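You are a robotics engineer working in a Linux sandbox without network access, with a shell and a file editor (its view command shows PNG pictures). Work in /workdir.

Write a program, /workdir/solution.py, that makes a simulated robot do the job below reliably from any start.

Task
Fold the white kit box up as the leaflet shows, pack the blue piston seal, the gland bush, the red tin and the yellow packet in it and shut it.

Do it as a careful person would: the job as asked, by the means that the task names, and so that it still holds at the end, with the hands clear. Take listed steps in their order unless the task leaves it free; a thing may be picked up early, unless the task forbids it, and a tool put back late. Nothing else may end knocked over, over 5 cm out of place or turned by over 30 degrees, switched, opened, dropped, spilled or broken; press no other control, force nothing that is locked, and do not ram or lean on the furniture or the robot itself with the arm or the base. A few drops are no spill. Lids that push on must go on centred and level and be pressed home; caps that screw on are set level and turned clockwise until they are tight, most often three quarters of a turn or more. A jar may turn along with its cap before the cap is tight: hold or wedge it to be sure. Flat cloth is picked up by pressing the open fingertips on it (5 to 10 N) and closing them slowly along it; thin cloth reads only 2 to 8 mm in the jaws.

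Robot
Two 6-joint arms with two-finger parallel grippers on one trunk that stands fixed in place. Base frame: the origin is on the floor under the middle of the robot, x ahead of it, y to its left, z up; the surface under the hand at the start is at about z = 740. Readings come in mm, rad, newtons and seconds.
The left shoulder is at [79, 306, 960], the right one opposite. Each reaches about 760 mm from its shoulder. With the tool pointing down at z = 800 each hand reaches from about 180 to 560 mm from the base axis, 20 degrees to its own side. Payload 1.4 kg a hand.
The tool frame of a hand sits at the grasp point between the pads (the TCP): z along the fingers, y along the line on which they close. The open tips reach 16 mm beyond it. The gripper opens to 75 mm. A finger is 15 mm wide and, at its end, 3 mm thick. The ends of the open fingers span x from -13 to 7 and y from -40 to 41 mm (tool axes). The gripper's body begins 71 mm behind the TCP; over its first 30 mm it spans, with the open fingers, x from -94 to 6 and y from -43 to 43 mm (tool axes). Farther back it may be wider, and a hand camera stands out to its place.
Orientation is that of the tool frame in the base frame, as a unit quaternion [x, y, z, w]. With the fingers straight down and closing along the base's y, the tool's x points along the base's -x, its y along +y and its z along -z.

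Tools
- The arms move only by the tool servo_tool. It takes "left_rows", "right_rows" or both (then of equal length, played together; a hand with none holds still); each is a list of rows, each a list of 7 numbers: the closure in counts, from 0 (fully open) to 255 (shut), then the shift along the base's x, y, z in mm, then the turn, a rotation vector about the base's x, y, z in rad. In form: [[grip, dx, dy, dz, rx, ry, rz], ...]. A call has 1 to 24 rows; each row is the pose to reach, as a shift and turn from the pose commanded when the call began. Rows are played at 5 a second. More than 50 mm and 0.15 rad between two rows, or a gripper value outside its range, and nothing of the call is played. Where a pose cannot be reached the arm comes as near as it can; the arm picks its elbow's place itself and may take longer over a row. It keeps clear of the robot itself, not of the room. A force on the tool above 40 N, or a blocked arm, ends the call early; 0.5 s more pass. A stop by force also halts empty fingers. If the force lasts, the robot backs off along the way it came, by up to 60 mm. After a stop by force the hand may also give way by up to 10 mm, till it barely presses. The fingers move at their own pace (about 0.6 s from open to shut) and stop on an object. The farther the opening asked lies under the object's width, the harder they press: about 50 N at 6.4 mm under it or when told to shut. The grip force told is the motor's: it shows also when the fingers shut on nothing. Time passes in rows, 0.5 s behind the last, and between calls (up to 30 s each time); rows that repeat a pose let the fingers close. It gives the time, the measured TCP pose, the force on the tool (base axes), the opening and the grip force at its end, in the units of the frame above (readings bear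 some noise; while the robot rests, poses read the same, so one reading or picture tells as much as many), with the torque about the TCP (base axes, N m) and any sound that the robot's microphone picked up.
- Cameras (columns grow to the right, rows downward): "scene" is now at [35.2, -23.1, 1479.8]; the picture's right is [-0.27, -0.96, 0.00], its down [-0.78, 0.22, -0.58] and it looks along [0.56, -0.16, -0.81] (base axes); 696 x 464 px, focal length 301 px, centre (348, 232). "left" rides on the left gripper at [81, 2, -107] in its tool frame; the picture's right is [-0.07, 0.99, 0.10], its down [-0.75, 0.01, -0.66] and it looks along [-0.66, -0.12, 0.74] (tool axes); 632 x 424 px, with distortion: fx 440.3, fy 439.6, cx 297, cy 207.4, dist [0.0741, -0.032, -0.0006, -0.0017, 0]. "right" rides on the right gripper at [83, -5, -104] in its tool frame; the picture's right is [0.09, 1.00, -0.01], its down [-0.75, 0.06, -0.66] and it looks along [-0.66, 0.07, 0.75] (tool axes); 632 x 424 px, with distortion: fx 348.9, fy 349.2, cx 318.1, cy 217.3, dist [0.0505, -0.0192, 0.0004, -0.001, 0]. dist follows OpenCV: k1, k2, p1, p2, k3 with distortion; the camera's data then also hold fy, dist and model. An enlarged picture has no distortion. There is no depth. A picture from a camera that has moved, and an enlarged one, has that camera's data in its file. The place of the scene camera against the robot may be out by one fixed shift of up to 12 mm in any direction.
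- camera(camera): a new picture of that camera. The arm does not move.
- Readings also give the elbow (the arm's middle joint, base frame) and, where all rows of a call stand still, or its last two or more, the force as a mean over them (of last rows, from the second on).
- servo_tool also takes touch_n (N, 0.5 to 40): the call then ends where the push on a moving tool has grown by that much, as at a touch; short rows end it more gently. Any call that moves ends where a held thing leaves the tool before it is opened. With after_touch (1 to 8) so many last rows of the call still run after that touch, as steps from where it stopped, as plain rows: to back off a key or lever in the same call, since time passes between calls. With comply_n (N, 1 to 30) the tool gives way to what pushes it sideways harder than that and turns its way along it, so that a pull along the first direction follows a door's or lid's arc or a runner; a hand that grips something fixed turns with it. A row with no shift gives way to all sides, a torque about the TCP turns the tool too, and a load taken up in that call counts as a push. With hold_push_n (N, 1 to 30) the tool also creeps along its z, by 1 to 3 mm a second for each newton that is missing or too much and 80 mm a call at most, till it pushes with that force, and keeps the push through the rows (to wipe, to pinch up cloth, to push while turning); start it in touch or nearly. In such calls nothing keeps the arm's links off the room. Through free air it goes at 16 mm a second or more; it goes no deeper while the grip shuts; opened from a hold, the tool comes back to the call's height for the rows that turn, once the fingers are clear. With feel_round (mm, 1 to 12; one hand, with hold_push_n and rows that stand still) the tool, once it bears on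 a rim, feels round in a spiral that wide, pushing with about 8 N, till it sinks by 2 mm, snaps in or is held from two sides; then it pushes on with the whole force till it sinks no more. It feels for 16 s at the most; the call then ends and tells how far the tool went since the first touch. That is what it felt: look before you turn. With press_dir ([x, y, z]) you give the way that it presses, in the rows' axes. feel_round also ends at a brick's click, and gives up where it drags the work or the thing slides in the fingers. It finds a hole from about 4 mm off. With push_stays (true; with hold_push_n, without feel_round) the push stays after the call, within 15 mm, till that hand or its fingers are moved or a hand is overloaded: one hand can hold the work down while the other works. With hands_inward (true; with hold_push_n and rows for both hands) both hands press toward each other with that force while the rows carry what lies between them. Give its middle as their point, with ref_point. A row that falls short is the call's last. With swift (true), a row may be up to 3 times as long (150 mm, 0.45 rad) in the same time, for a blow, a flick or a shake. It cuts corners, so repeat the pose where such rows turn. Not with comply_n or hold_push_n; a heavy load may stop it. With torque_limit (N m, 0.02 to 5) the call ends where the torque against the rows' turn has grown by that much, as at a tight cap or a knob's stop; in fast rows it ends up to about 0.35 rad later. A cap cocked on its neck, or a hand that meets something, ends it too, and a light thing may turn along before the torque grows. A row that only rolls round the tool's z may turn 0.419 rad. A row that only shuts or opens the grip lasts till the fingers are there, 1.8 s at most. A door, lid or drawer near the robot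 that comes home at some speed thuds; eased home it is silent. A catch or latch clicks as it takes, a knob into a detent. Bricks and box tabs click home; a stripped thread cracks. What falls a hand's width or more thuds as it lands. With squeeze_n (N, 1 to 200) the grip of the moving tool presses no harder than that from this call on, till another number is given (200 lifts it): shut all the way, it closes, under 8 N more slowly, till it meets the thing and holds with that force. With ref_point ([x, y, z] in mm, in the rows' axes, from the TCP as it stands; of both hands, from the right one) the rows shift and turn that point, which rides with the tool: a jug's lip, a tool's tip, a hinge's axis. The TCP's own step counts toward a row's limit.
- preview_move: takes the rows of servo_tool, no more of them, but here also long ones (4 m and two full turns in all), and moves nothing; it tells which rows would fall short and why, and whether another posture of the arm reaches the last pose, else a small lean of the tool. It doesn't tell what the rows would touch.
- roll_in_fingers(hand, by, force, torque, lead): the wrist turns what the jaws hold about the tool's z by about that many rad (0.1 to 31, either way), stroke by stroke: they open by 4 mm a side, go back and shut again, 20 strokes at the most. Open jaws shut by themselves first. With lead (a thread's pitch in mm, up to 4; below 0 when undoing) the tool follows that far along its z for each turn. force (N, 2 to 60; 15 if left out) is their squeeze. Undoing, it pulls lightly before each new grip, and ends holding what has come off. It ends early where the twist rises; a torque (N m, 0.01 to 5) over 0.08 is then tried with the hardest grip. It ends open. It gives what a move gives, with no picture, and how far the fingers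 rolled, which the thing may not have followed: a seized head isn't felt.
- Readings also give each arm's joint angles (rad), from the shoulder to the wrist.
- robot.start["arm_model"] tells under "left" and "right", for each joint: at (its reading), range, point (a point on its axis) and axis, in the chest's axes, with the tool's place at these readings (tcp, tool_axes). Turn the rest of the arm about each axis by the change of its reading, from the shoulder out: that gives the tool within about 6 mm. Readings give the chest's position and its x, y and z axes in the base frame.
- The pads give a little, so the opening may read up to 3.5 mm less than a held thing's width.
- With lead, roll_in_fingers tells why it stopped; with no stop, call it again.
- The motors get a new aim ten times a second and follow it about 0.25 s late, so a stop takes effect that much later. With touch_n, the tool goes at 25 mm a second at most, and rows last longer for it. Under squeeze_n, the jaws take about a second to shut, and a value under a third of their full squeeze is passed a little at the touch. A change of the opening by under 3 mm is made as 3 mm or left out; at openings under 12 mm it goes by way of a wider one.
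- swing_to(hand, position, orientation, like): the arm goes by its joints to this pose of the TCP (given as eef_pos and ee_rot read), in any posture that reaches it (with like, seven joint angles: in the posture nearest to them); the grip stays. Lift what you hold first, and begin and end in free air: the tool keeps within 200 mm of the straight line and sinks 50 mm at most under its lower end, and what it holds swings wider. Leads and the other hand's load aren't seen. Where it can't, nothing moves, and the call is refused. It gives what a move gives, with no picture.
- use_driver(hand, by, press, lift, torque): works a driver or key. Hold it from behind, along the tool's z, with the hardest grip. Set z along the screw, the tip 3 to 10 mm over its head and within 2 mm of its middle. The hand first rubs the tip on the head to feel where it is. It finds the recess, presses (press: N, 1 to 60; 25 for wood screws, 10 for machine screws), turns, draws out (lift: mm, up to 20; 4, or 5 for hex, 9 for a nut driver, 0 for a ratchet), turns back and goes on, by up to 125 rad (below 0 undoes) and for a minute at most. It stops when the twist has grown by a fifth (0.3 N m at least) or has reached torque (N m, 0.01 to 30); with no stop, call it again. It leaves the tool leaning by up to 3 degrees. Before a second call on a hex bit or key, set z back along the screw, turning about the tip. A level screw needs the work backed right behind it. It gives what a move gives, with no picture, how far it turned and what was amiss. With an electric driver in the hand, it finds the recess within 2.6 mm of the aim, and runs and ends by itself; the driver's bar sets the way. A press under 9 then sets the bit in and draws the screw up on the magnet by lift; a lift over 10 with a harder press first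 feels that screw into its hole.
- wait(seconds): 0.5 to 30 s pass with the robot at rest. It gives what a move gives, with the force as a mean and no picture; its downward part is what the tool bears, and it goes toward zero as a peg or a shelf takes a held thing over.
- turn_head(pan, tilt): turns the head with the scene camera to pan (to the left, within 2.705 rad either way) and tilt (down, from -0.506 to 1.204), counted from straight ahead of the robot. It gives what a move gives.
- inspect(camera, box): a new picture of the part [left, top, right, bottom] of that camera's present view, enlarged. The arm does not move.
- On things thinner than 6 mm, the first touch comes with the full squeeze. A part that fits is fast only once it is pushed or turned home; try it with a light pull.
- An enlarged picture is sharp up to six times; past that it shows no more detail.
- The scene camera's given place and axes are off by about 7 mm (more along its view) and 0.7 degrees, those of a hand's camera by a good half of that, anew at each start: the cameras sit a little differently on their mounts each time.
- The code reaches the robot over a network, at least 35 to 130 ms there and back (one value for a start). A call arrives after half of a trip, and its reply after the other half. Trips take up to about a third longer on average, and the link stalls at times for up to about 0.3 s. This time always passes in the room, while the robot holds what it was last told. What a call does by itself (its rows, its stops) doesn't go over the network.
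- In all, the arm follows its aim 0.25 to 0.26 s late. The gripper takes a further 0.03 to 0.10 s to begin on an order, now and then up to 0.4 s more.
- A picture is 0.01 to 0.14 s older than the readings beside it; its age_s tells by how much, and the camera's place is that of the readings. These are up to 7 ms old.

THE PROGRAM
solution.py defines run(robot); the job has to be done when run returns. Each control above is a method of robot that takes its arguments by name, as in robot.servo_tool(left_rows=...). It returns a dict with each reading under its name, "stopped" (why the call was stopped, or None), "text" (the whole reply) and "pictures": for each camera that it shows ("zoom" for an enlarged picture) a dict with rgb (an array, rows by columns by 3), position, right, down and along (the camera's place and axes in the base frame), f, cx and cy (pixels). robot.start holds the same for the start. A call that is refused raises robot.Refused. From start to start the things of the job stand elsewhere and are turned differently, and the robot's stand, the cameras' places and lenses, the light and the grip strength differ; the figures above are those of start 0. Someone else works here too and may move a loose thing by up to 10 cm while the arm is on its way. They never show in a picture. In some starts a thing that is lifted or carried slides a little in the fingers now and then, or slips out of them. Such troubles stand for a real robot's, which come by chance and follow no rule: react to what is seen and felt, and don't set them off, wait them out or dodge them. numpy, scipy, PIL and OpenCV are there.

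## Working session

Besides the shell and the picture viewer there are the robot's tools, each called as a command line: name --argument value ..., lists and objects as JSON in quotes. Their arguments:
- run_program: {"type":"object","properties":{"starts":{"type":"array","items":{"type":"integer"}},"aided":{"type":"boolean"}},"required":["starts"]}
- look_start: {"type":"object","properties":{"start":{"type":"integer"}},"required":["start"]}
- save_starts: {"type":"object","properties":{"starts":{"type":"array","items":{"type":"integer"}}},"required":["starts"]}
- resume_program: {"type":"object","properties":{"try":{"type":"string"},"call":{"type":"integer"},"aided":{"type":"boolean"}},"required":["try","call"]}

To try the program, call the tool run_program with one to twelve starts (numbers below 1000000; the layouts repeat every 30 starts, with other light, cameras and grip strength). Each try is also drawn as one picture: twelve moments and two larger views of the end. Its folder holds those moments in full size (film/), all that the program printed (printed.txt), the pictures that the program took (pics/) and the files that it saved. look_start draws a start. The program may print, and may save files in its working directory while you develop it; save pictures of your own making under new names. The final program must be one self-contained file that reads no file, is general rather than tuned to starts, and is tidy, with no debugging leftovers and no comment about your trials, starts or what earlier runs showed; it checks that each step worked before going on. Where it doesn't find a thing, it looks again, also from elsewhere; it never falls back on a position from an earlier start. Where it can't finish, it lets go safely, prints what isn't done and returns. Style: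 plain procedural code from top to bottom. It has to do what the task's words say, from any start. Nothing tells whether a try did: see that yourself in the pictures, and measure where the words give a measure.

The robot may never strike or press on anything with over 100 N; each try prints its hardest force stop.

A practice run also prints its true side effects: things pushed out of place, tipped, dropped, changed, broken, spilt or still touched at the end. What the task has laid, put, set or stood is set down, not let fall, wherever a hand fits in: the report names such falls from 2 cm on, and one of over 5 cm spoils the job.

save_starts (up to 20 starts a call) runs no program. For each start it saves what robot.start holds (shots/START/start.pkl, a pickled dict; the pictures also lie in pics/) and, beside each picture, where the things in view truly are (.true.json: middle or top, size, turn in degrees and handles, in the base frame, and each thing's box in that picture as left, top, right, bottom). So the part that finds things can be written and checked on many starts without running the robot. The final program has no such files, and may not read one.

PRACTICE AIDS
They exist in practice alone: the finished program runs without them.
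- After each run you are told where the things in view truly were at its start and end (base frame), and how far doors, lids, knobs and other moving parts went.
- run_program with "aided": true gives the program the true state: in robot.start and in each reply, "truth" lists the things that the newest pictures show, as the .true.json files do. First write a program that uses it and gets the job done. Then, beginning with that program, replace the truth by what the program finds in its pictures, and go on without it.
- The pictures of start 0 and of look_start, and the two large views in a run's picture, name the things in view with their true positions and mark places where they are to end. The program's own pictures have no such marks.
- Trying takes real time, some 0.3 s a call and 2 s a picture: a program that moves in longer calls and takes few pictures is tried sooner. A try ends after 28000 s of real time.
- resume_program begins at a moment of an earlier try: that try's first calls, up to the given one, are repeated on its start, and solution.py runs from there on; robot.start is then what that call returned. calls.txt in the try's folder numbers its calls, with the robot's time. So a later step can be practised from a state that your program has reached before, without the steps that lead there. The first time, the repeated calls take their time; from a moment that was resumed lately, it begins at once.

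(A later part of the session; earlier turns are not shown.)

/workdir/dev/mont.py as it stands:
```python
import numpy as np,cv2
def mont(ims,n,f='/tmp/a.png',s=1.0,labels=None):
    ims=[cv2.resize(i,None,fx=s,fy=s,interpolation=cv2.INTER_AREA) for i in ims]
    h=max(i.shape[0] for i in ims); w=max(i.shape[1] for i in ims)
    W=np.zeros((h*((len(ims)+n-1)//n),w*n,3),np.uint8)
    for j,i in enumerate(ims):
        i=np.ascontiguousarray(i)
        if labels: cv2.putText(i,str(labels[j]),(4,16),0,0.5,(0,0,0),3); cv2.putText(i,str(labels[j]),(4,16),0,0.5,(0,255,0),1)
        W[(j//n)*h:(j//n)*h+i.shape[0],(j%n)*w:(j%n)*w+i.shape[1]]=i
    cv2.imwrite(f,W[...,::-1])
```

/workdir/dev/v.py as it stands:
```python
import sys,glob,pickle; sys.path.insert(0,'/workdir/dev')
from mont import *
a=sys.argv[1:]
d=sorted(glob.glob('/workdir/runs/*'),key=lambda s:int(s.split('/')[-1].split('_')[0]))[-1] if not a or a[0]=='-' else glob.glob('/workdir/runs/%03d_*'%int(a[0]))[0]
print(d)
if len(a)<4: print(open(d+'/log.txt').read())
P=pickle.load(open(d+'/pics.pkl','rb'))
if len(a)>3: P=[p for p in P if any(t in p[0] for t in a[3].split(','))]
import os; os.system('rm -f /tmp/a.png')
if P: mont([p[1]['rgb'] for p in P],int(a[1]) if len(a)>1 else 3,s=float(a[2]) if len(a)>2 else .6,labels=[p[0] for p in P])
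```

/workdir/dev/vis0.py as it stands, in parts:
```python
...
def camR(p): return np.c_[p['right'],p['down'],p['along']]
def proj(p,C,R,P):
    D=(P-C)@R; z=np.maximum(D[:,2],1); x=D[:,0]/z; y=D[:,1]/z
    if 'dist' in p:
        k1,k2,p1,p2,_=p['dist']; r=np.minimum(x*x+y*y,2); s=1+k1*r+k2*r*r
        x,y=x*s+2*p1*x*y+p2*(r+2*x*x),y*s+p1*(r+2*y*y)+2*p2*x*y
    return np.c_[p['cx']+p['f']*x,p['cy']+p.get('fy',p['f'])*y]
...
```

resume_program --try "057_start16" --call 146 --aided true

```text
start 16: the program ran to its end; ended at 404 s after 30 calls; force stops 0; side effects: none; picture: runs/060_start16/film.png
truly, at the start (base frame, mm): white kit box middle [361.0, 7.0, 735.0], turned -92.0 degrees; blue piston seal middle [283.0, 229.0, 742.0], turned 62.0 degrees; white kit box inside top [363.0, 7.0, 737.0], turned -92.0 degrees; gland bush middle [517.0, 226.0, 742.0], turned -103.0 degrees; red tin middle [344.0, -291.0, 743.0], turned -123.0 degrees; yellow packet middle [295.0, -184.0, 743.0], turned -99.0 degrees; white kit box left front ear middle [266.0, 120.0, 735.0], turned to -0.0 degrees (shut 90.0, open 0.0); white kit box right side middle [357.0, -102.0, 735.0], turned to 0.0 degrees (shut 90.0, open 0.0); white kit box left side middle [365.0, 116.0, 735.0], turned to 0.0 degrees (shut 90.0, open 0.0); white kit box right front ear middle [257.0, -98.0, 735.0], turned to -0.0 degrees (shut 90.0, open 0.0); white kit box front wall middle [264.0, 11.0, 735.0], turned to -0.0 degrees (shut 90.0, open 0.0); white kit box wall top middle [238.0, 12.0, 735.0], turned to -0.0 degrees (shut 90.0, open 0.0); white kit box right back ear middle [453.0, -106.0, 735.0], turned to 0.0 degrees (shut 90.0, open 0.0); white kit box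 inner wall middle [213.0, 13.0, 735.0], turned to 0.0 degrees (shut 90.0, open 0.0); white kit box left back ear middle [461.0, 112.0, 735.0], turned to 0.0 degrees (shut 90.0, open 0.0); white kit box back wall middle [458.0, 3.0, 735.0], turned to -0.0 degrees (shut 90.0, open 0.0)
truly, at the end (base frame, mm): white kit box middle [324.0, 7.0, 735.0], turned -93.0 degrees; blue piston seal middle [283.0, 229.0, 742.0], turned 62.0 degrees; gland bush middle [517.0, 226.0, 742.0], turned -103.0 degrees; red tin middle [344.0, -291.0, 743.0], turned -123.0 degrees; yellow packet middle [295.0, -184.0, 743.0], turned -99.0 degrees; white kit box wall top middle [253.0, 11.0, 781.0], turned to 79.7 degrees (shut 90.0, open 0.0); white kit box lid middle [331.0, 7.0, 777.0], turned to 95.3 degrees (shut 90.0, open 0.0); white kit box inner wall middle [257.0, 11.0, 759.0], turned to 99.2 degrees (shut 90.0, open 0.0); white kit box lid flap middle [262.0, 11.0, 755.0], turned to 84.3 degrees (shut 90.0, open 0.0); white kit box front wall middle [250.0, 11.0, 758.0], turned to 89.5 degrees (shut 90.0, open 0.0); white kit box left side middle [329.0, 94.0, 758.0], turned to 89.7 degrees (shut 90.0, open 0.0); white kit box right lid wing middle [325.0, -73.0, 760.0], turned to 94.0 degrees (shut 90.0, open 0.0); white kit box back wall middle [399.0, 4.0, 758.0], turned to 87.4 degrees (shut 90.0, open 0.0); white kit box right side middle [320.0, -79.0, 758.0], turned to 89.7 degrees (shut 90.0, open 0.0); white kit box right back ear middle [392.0, -57.0, 758.0], turned to 89.5 degrees (shut 90.0, open 0.0)
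truly, parts that move: white kit box left front ear turns from 90 (shut) to 0 (open) degrees: -0 at the start, -0 to 89.6 on the way, 89.6 at the end; white kit box right side turns from 90 (shut) to 0 (open) degrees: 0 at the start, 0 to 89.7 on the way, 89.7 at the end; white kit box left side turns from 90 (shut) to 0 (open) degrees: 0 at the start, 0 to 89.7 on the way, 89.7 at the end; white kit box right front ear turns from 90 (shut) to 0 (open) degrees: -0 at the start, -0 to -0 on the way, -0 at the end; white kit box front wall turns from 90 (shut) to 0 (open) degrees: -0 at the start, -0 to 89.5 on the way, 89.5 at the end; white kit box wall top turns from 90 (shut) to 0 (open) degrees: -0 at the start, -0 to 79.7 on the way, 79.7 at the end; white kit box right back ear turns from 90 (shut) to 0 (open) degrees: 0 at the start, 0 to 92.2 on the way, 89.5 at the end; white kit box inner wall turns from 90 (shut) to 0 (open) degrees: 0 at the start, 0 to 99.2 on the way, 99.2 at the end
```

```bash
cd /workdir; python3 dev/v.py - 3 .6 | cut -c1-190
```

```text
/workdir/runs/060_start16
147 held t354 [338, 3, 735, -95, 0] L88 R88 LB88 RB88 F89 T79 I99 B34 LW89 RW94 | r err [-5.5 -3.2 -4.5] F [-0.6 -1.5 18.2] g0.0
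148 behind t358 [338, 3, 735, -95, 0] Fl62 | l err [-3.6  0.3 -3.1] F [-4.1  1.8 -0.4] g65.0
150 carry (55, 0) t360 [338, 3, 735, -95, 0] B54 Lid1 | l err [-0.7 -0.8  1.1] F [ 4.5 -1.   1.4] g65.0
151 carry (75, 0) t362 [338, 3, 735, -95, 0] B71 Lid4 | l err [-1.9  0.6 -3. ] F [ 3.3 -0.3  0. ] g65.0
152 carry (90, 3) t363 [338, 3, 735, -95, 0] B88 Lid6 | l err [-2.8  0.6 -2.7] F [4.1 0.2 0.6] g65.0
153 carry (90, 20) t364 [335, 6, 735, -93, 0] B90 Lid20 | l err [-4.9  4.6 -2.9] F [ 4.  -0.6  1.7] g65.0
154 carry (90, 40) t366 [335, 6, 735, -93, 0] Lid39 | l err [ 0.1  2.7 -2.1] F [2.2 0.3 1.7] g65.0
155 carry (90, 62) t367 [335, 6, 735, -93, 0] Lid59 | l err [3.9 0.3 2.1] F [ 2.7 -1.5  1.2] g65.0
156 free t370 [333, 5, 735, -93, 0] 
159 stop t377 [333, 6, 735, -93, 0]  | r err [-1.8 -2.4 -6.5] F [ 3.9  2.  -0.8] g0.0
160 tuck 62 t378 [326, 7, 735, -91, 0] Lid63 | l err [-2.6  2.8 -2.8] F [-1.8 -0.4  1.4] g48.1 | r err [-2.1 -2.4 -5.5] F [ 2.6  1.1 -0.8] g0.0
161 tuck 64 t380 [332, 7, 735, -92, 0] Lid65 Fl87 | l err [ 2.3  3.6 -1.7] F [-3.6  0.4  2.1] g48.1 | r err [-6.8 -2.6 -6.3] F [ 5.   1.2 -0.3] g0.0
162 tuck 66 t381 [330, 6, 735, -93, 0] Lid67 Fl115 | l err [ 1.5  4.7 -0.6] F [-8.3  2.2  5.2] g48.7 | r err [-12.4  -3.4  -6.1] F [ 8.5 -0.6 -0.5] g0.0
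164 tuck 74 t382 [330, 6, 735, -93, 0] LF89 Lid75 | l err [ 1.   4.5 -1. ] F [-6.2  1.1  3.2] g48.7 | r err [-12.3  -3.5  -6.1] F [ 8.8 -1.  -0.2] g0.0
165 tuck 81 t383 [331, 7, 735, -94, 0] Lid83 | l err [ 0.5  5.8 -2.7] F [-8.   3.   6.2] g48.7 | r err [-12.1  -3.6  -6.1] F [ 9.  -1.6 -1.7] g0.0
167 tuck 81 t385 [331, 7, 735, -94, 0] B87 Lid85 Fl112 | l err [ 4.4  3.7 -2.3] F [-0.1 -0.6  2.3] g49.0 | r err [-1.3 -3.9 -3.9] F [2.1 1.1 0. ] g0.0
169 tuck 83 t386 [324, 9, 735, -93, 0] Lid90 Fl88 | l err [-0.2  6.1 -6.5] F [-1.8 -0.5  0.6] g65.0 | r err [-1.4 -3.3 -4.2] F [ 1.5 -0.1 -0.3] g0.0
170 press t387 [324, 9, 735, -93, 0] RB92 B89 Lid93 Fl86 | l err [-1.2  6.6 -2.6] F [-3.9  3.   9.9] g65.0 | r err [-13.8  -3.5  -5.4] F [3.3 0.9 0.1] g0.0
171 press t389 [324, 9, 735, -93, 0]  | l err [-1.7  7.9 -4. ] F [-1.4  1.5 18.3] g64.7 | r err [-15.9  -3.3  -5.8] F [ 4.1 -1.7  1.4] g0.0
174 up t393 [324, 7, 735, -93, 0] B87 Lid95 Fl84
175 later t404 [324, 7, 735, -93, 0] 
real 88
calls 176
```

View /tmp/a.png

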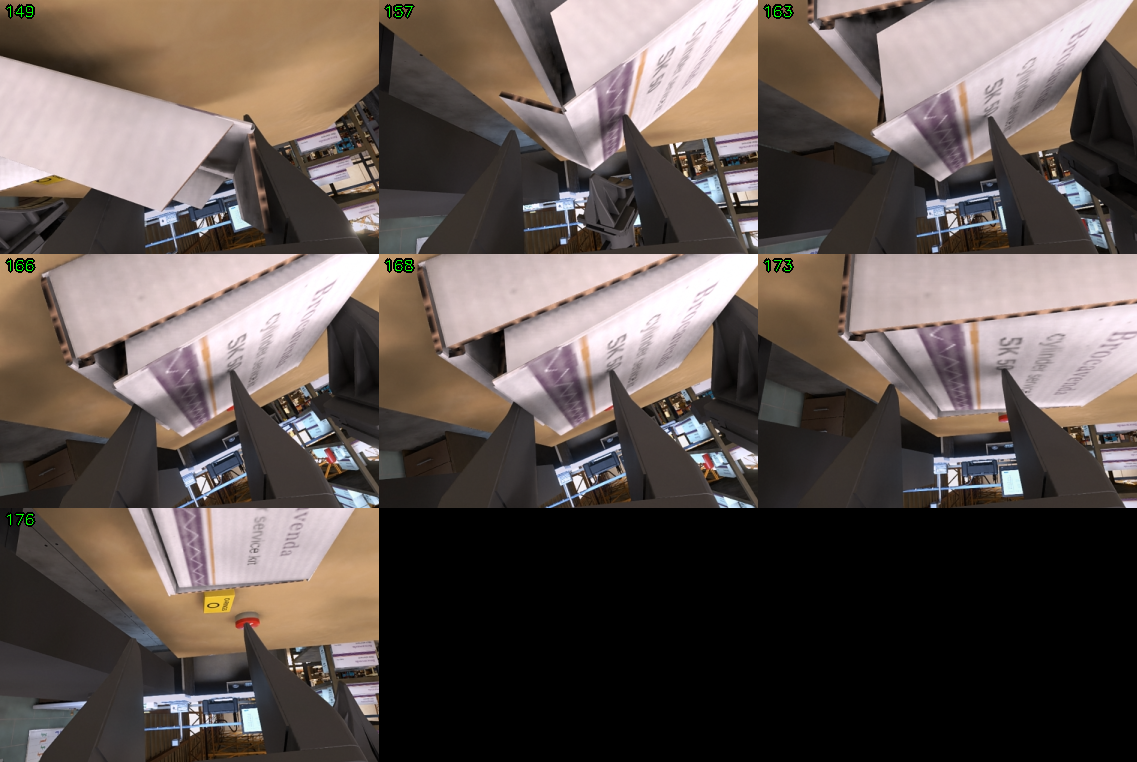

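```bash
cd /workdir
nproc; free -g | head -2; python3 - <<'E'
import sys,pickle; sys.path.insert(0,'/workdir/dev')
from mont import *
L=[0,1,2,3,4,5,7,9,12]
mont([pickle.load(open(f'/workdir/shots/{i}/start.pkl','rb'))['pictures']['scene']['rgb'] for i in L],3,s=.75,labels=L)
s=pickle.load(open('/workdir/shots/1/start.pkl','rb')); print(s.keys(), s['pictures']['scene'].keys())
E
ls shots/1 shots/1/pics; python3 -c "
import json;print([ (t['name'],t['centre']) for t in json.load(open('/workdir/shots/1/pics/000_scene.true.json'))][:8])" 2>&1 | cut -c1-600
```

```text
2
               total        used        free      shared  buff/cache   available
Mem:               3           0           3           0           0           3
dict_keys(['stopped', 'text', 't', 'left_eef_pos', 'left_ee_rot', 'left_wrist_force', 'left_moment', 'left_finger_gap', 'left_gripper_force', 'left_joint angles', 'left_elbow', 'right_eef_pos', 'right_ee_rot', 'right_wrist_force', 'right_moment', 'right_finger_gap', 'right_gripper_force', 'right_joint angles', 'right_elbow', 'chest position', 'chest axes', 'head pan, tilt', 'pictures', 'arm_model']) dict_keys(['position', 'right', 'down', 'along', 'f', 'cx', 'cy', 'age_s', 'rgb'])
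shots/1:
pics
start.pkl

shots/1/pics:
000_left.json
000_left.png
000_left.true.json
000_right.json
000_right.png
000_right.true.json
000_scene.json
000_scene.png
000_scene.true.json
Traceback (most recent call last):
  File "<string>", line 2, in <module>
    import json;print([ (t['name'],t['centre']) for t in json.load(open('/workdir/shots/1/pics/000_scene.true.json'))][:8])
                         ~^^^^^^^^
TypeError: string indices must be integers, not 'str'
```

View /tmp/a.png

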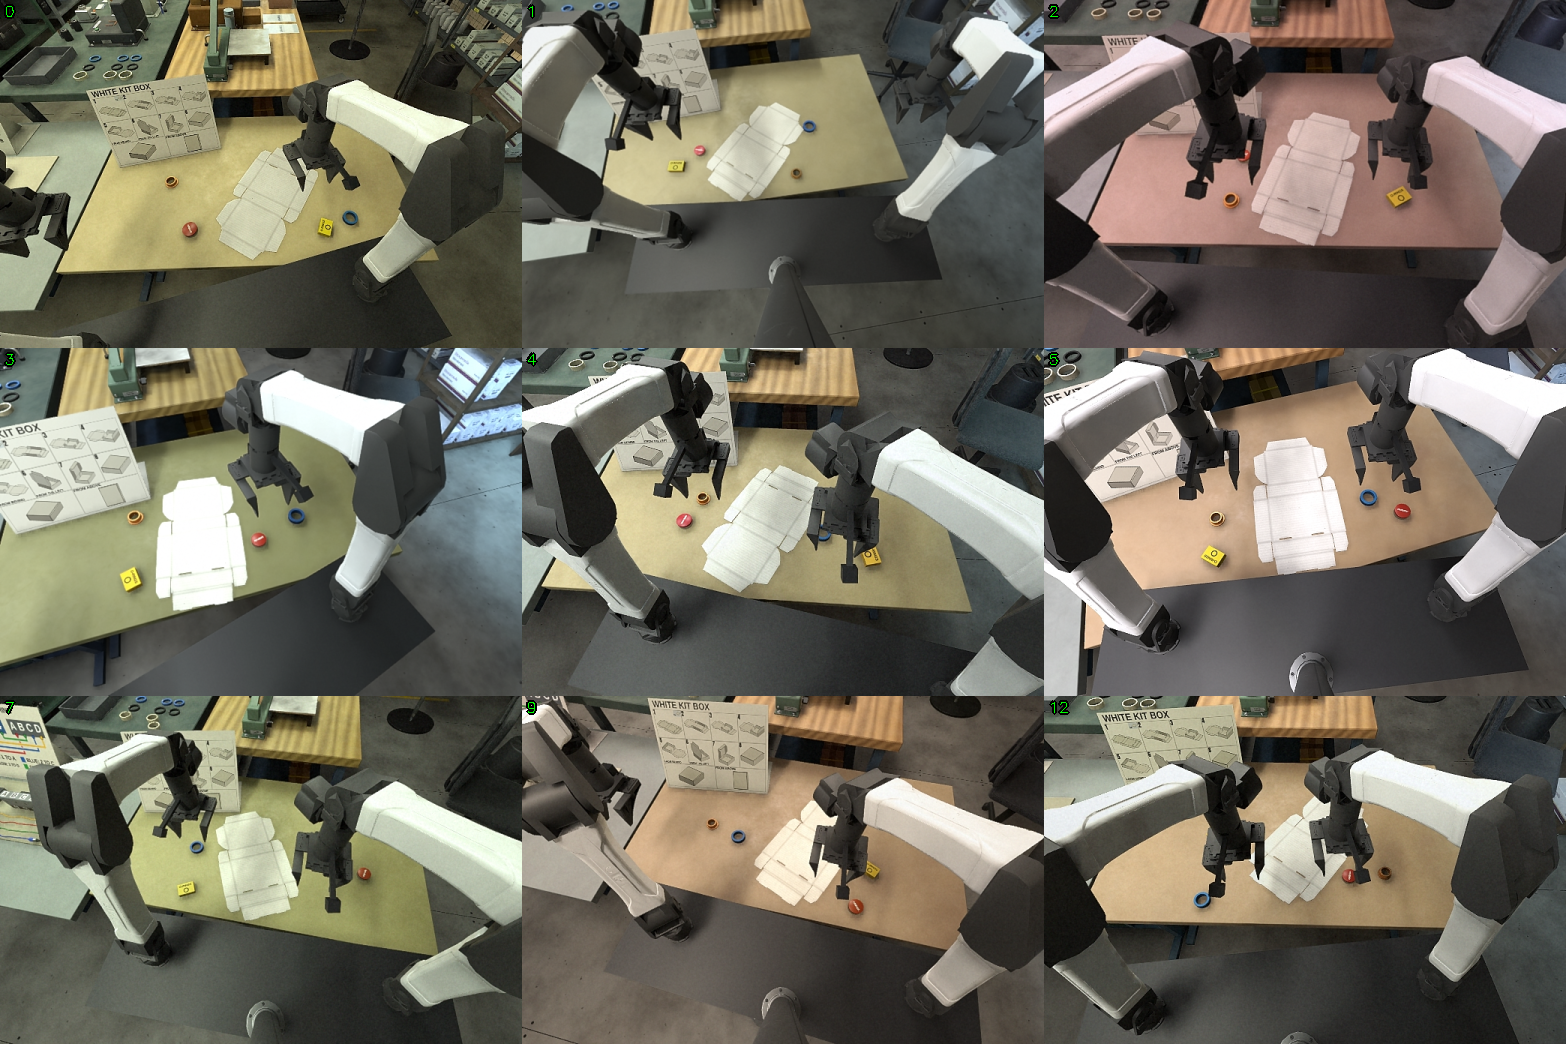

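```bash
cd /workdir; cat > /tmp/o.py <<'E'
import sys,pickle,json; sys.path.insert(0,'/workdir/dev')
from mont import *
from vis0 import *
H=np.load('/workdir/dev/H.npy'); O=np.r_[H,H[::-1]*[-1,1]]
ims=[]
for i in range(30):
    s=pickle.load(open(f'/workdir/shots/{i}/start.pkl','rb')); p=s['pictures']['scene']
    X,Y=np.meshgrid(np.arange(950,50,-5),np.arange(650,-650,-5),indexing='ij')
    u=proj(p,np.array(p['position']),camR(p),np.c_[X.ravel(),Y.ravel(),740+0*X.ravel()]).reshape(*X.shape,2).astype('f4')
    im=cv2.remap(p['rgb'],u[...,0],u[...,1],1)
    f=lambda P:np.c_[(650-P[:,1])/5,(950-P[:,0])/5].astype('i4')
    cv2.polylines(im,[f(np.c_[437+O[:,1],-O[:,0]])],True,(255,0,0))
    ims.append(im)
    if i<10: print(i,np.round(p['position']),round(p['f']),p['rgb'].shape,'dist' in p,s['head pan, tilt'],[(round(s['pictures'][h]['f']),s['pictures'][h]['rgb'].shape[:2]) for h in ('left','right')],np.round(s['left_eef_pos']),np.round(s['right_eef_pos']))
mont(ims,6,labels=range(30))
print(json.load(open('/workdir/shots/1/pics/000_scene.true.json')).keys())
E
python3 /tmp/o.py
```

```text
0 [  35.  -23. 1480.] 301 (464, 696, 3) False [-0.278, 0.951] [(440, (424, 632)), (349, (424, 632))] [305. 392. 988.] [ 308. -246.  986.]
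1 [  17.   -2. 1461.] 261 (464, 696, 3) False [-0.03, 1.201] [(422, (424, 632)), (391, (424, 632))] [ 311.  309. 1013.] [ 386. -424.  946.]
2 [  32.    4. 1474.] 361 (464, 696, 3) False [0.044, 1.028] [(428, (424, 632)), (401, (424, 632))] [ 294.  157. 1016.] [ 355. -169.  951.]
3 [  23.  -42. 1476.] 356 (464, 696, 3) False [-0.541, 0.997] [(414, (424, 632)), (364, (424, 632))] [295. 416. 996.] [ 305. -249.  993.]
4 [  30.   17. 1473.] 338 (464, 696, 3) False [0.215, 1.035] [(362, (424, 632)), (412, (424, 632))] [343. 286. 981.] [271. -39. 990.]
5 [  20.   -7. 1464.] 348 (464, 696, 3) False [-0.105, 1.164] [(363, (424, 632)), (397, (424, 632))] [358. 168. 952.] [ 340. -197.  952.]
6 [  18.   29. 1466.] 268 (464, 696, 3) False [0.421, 1.126] [(368, (424, 632)), (424, (424, 632))] [ 255.  299. 1015.] [273.  13. 956.]
7 [  26.   12. 1469.] 287 (464, 696, 3) False [0.161, 1.091] [(366, (424, 632)), (426, (424, 632))] [381. 281. 947.] [262. -79. 986.]
8 [  40.  -20. 1484.] 350 (464, 696, 3) False [-0.225, 0.899] [(373, (424, 632)), (380, (424, 632))] [300. 399. 984.] [ 288. -269. 1004.]
9 [  22.   18. 1467.] 309 (464, 696, 3) False [0.258, 1.121] [(364, (424, 632)), (376, (424, 632))] [285. 571. 943.] [268. -45. 942.]
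dict_keys(['time_s', 'things'])
```

View /tmp/a.png

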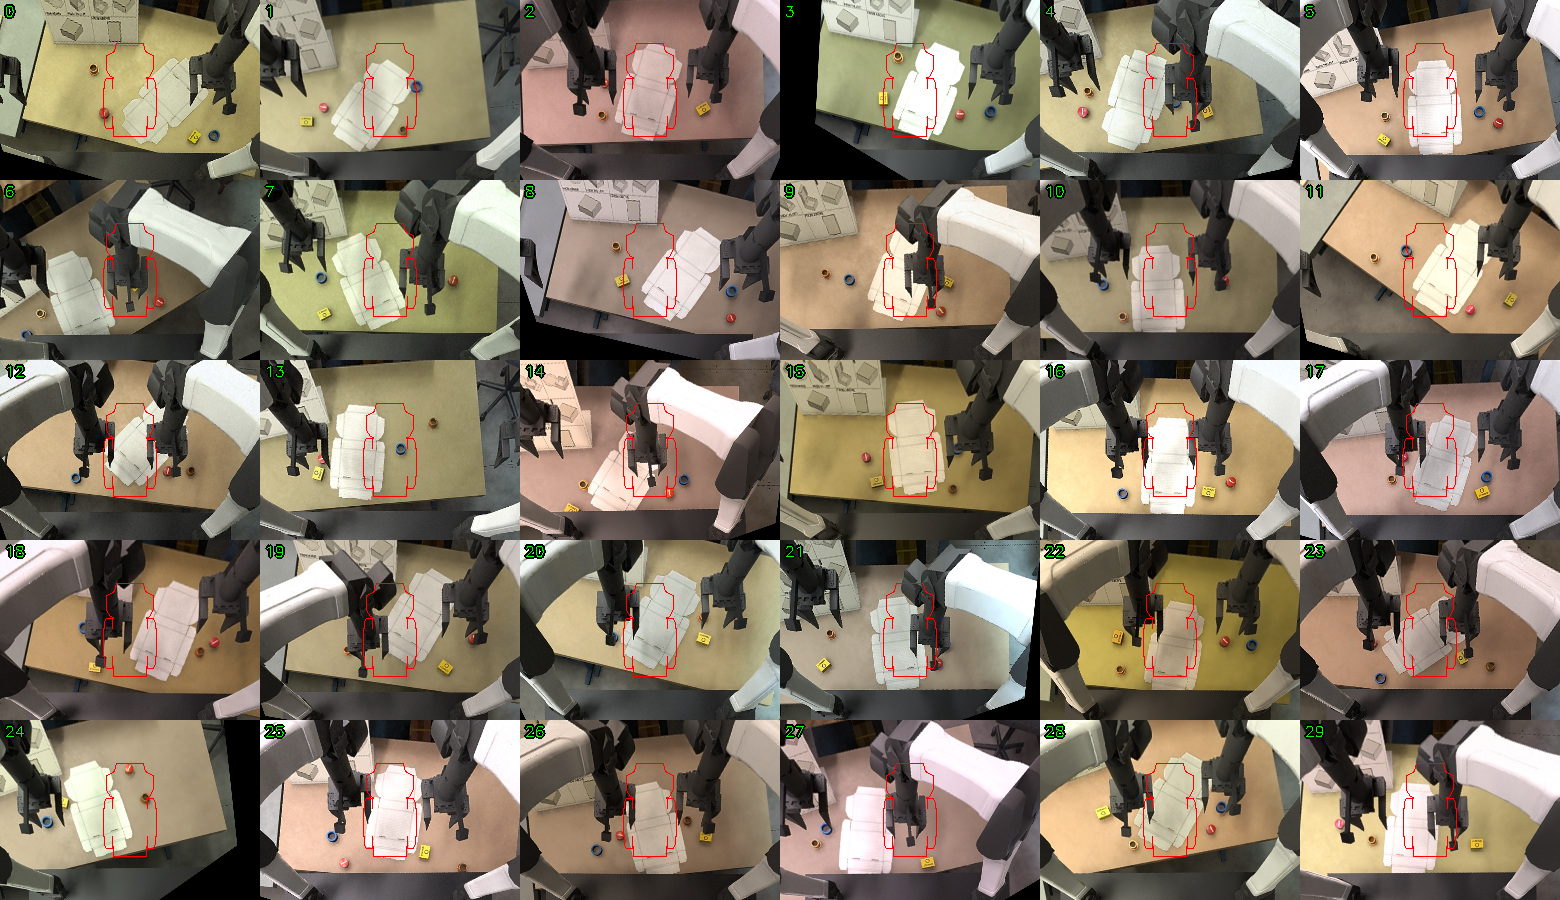

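```bash
cd /workdir; cat dev/shape.py | cut -c1-260; python3 - <<'E'
import pickle,json
s=pickle.load(open('/workdir/shots/1/start.pkl','rb')); print({k:v for k,v in s['pictures']['left'].items() if k!='rgb'}); print(s['arm_model']['right'])
print([(t['name'],t.get('centre'),t.get('size')) for t in json.load(open('/workdir/shots/1/pics/000_scene.true.json'))['things']][:7])
E
```

```text
from kin import *
from scipy.spatial import cKDTree
def boxpts(lo,hi,s=8):
    g=[np.linspace(a,b,max(2,int(abs(b-a)/s)+2)) for a,b in zip(lo,hi)]
    P=np.stack(np.meshgrid(*g),-1).reshape(-1,3)
    return P[(np.isclose(P,lo)|np.isclose(P,hi)).any(1)]
def finger(s=4):
    P=[]
    for z in np.linspace(16,-71,int(87/s)+1):
        x0=np.interp(-z,[-16,39,60,71],[-6,-67,-94,-94])
        for x in np.linspace(x0,6,int((6-x0)/s)+2):
            t=np.interp(-z,[-16,11,55,71],[3,8,27,27])
            P+=[(x,0,z),(x,t/2,z),(x,t,z)]
    return np.array(P)
FI=finger()
a=np.linspace(0,2*np.pi,24,endpoint=False)
PARTS={'body':boxpts([-94,-47,-101],[6,47,-71]),'motor':np.array([(-44+33*np.cos(t),33*np.sin(t),z) for t in a for z in np.arange(-200,-100,8)]),
 'cam':boxpts([75,-22,-150],[115,22,-105]),'rod':boxpts([-20,-5,-135],[90,5,-125])}
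def parts(gap): return dict(PARTS,fp=FI+[0,gap/2,0],fm=FI*[1,-1,1]-[0,gap/2,0])
def cloud(tcp,R,gap):
    d=parts(gap); return np.vstack(list(d.values()))@R.T+tcp,sum([[k]*len(v) for k,v in d.items()],[])
def dist(a,b):
    d,i=cKDTree(b[0]).query(a[0]); k=d.argmin(); return d[k],a[1][k],b[1][i[k]]
{'position': array([ 226.7,  315.5, 1118.7]), 'right': array([0.0292, 0.9992, 0.0245]), 'down': array([ 0.7407, -0.0381,  0.6708]), 'along': array([ 0.6712, -0.0015, -0.7412]), 'f': 422.4, 'cx': 319.7, 'cy': 202.4, 'fy': 421.8, 'dist': array([ 0.04  , -0.0078, -0.0012,  0.0007,  0.    ]), 'model': 'radial', 'age_s': 0.037}
{'at': [-0.31974, 0.45221, 0.0, 1.40028, 1.27601, 1.579, -0.3166], 'range': [[-2.58309, 3.01942], [-1.53589, 2.05949], [0.0, 0.0], [0.03491, 3.05433], [-1.53589, 1.53589], [0.03491, 3.10669], [-2.05949, 2.05949]], 'point': [[60.0, -300.0, -40.9], [79.0, -306.3, 0.0], [79.0, -306.3, 0.0], [188.5, -342.5, 237.5], [427.8, -421.7, 227.0], [466.2, -434.5, 153.5], [429.0, -422.5, 117.7]], 'axis': [[0.0, 0.0, 1.0], [0.3143, 0.9493, 0.0], [0.0, 0.0, 0.0], [0.3143, 0.9493, 0.0], [0.3143, 0.9493, 0.0], [-0.9492, 0.3143, -0.013], [0.0097, -0.0119, -0.9999]], 'slides': [False, False, False, False, False, False, False], 'tcp': [386.3, -423.9, -13.7], 'tool_axes': [[-0.9999, 0.0031, -0.0098], [0.0032, 0.9999, -0.0118], [0.0097, -0.0119, -0.9999]]}
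[('white kit box', [375.0, 127.0, 735.0], [173.0, 148.0, 3.0]), ('blue piston seal', [511.0, -131.0, 742.0], [54.0, 54.0, 16.0]), ('white kit box inside', None, [146.0, 111.0]), ('gland bush', [295.0, -61.0, 743.0], [45.0, 45.0, 18.0]), ('red tin', [409.0, 330.0, 743.0], [44.0, 44.0, 18.0]), ('yellow packet', [342.0, 415.0, 743.0], [58.0, 42.0, 18.0]), ('white kit box left front ear', [356.0, 273.0, 735.0], None)]
```

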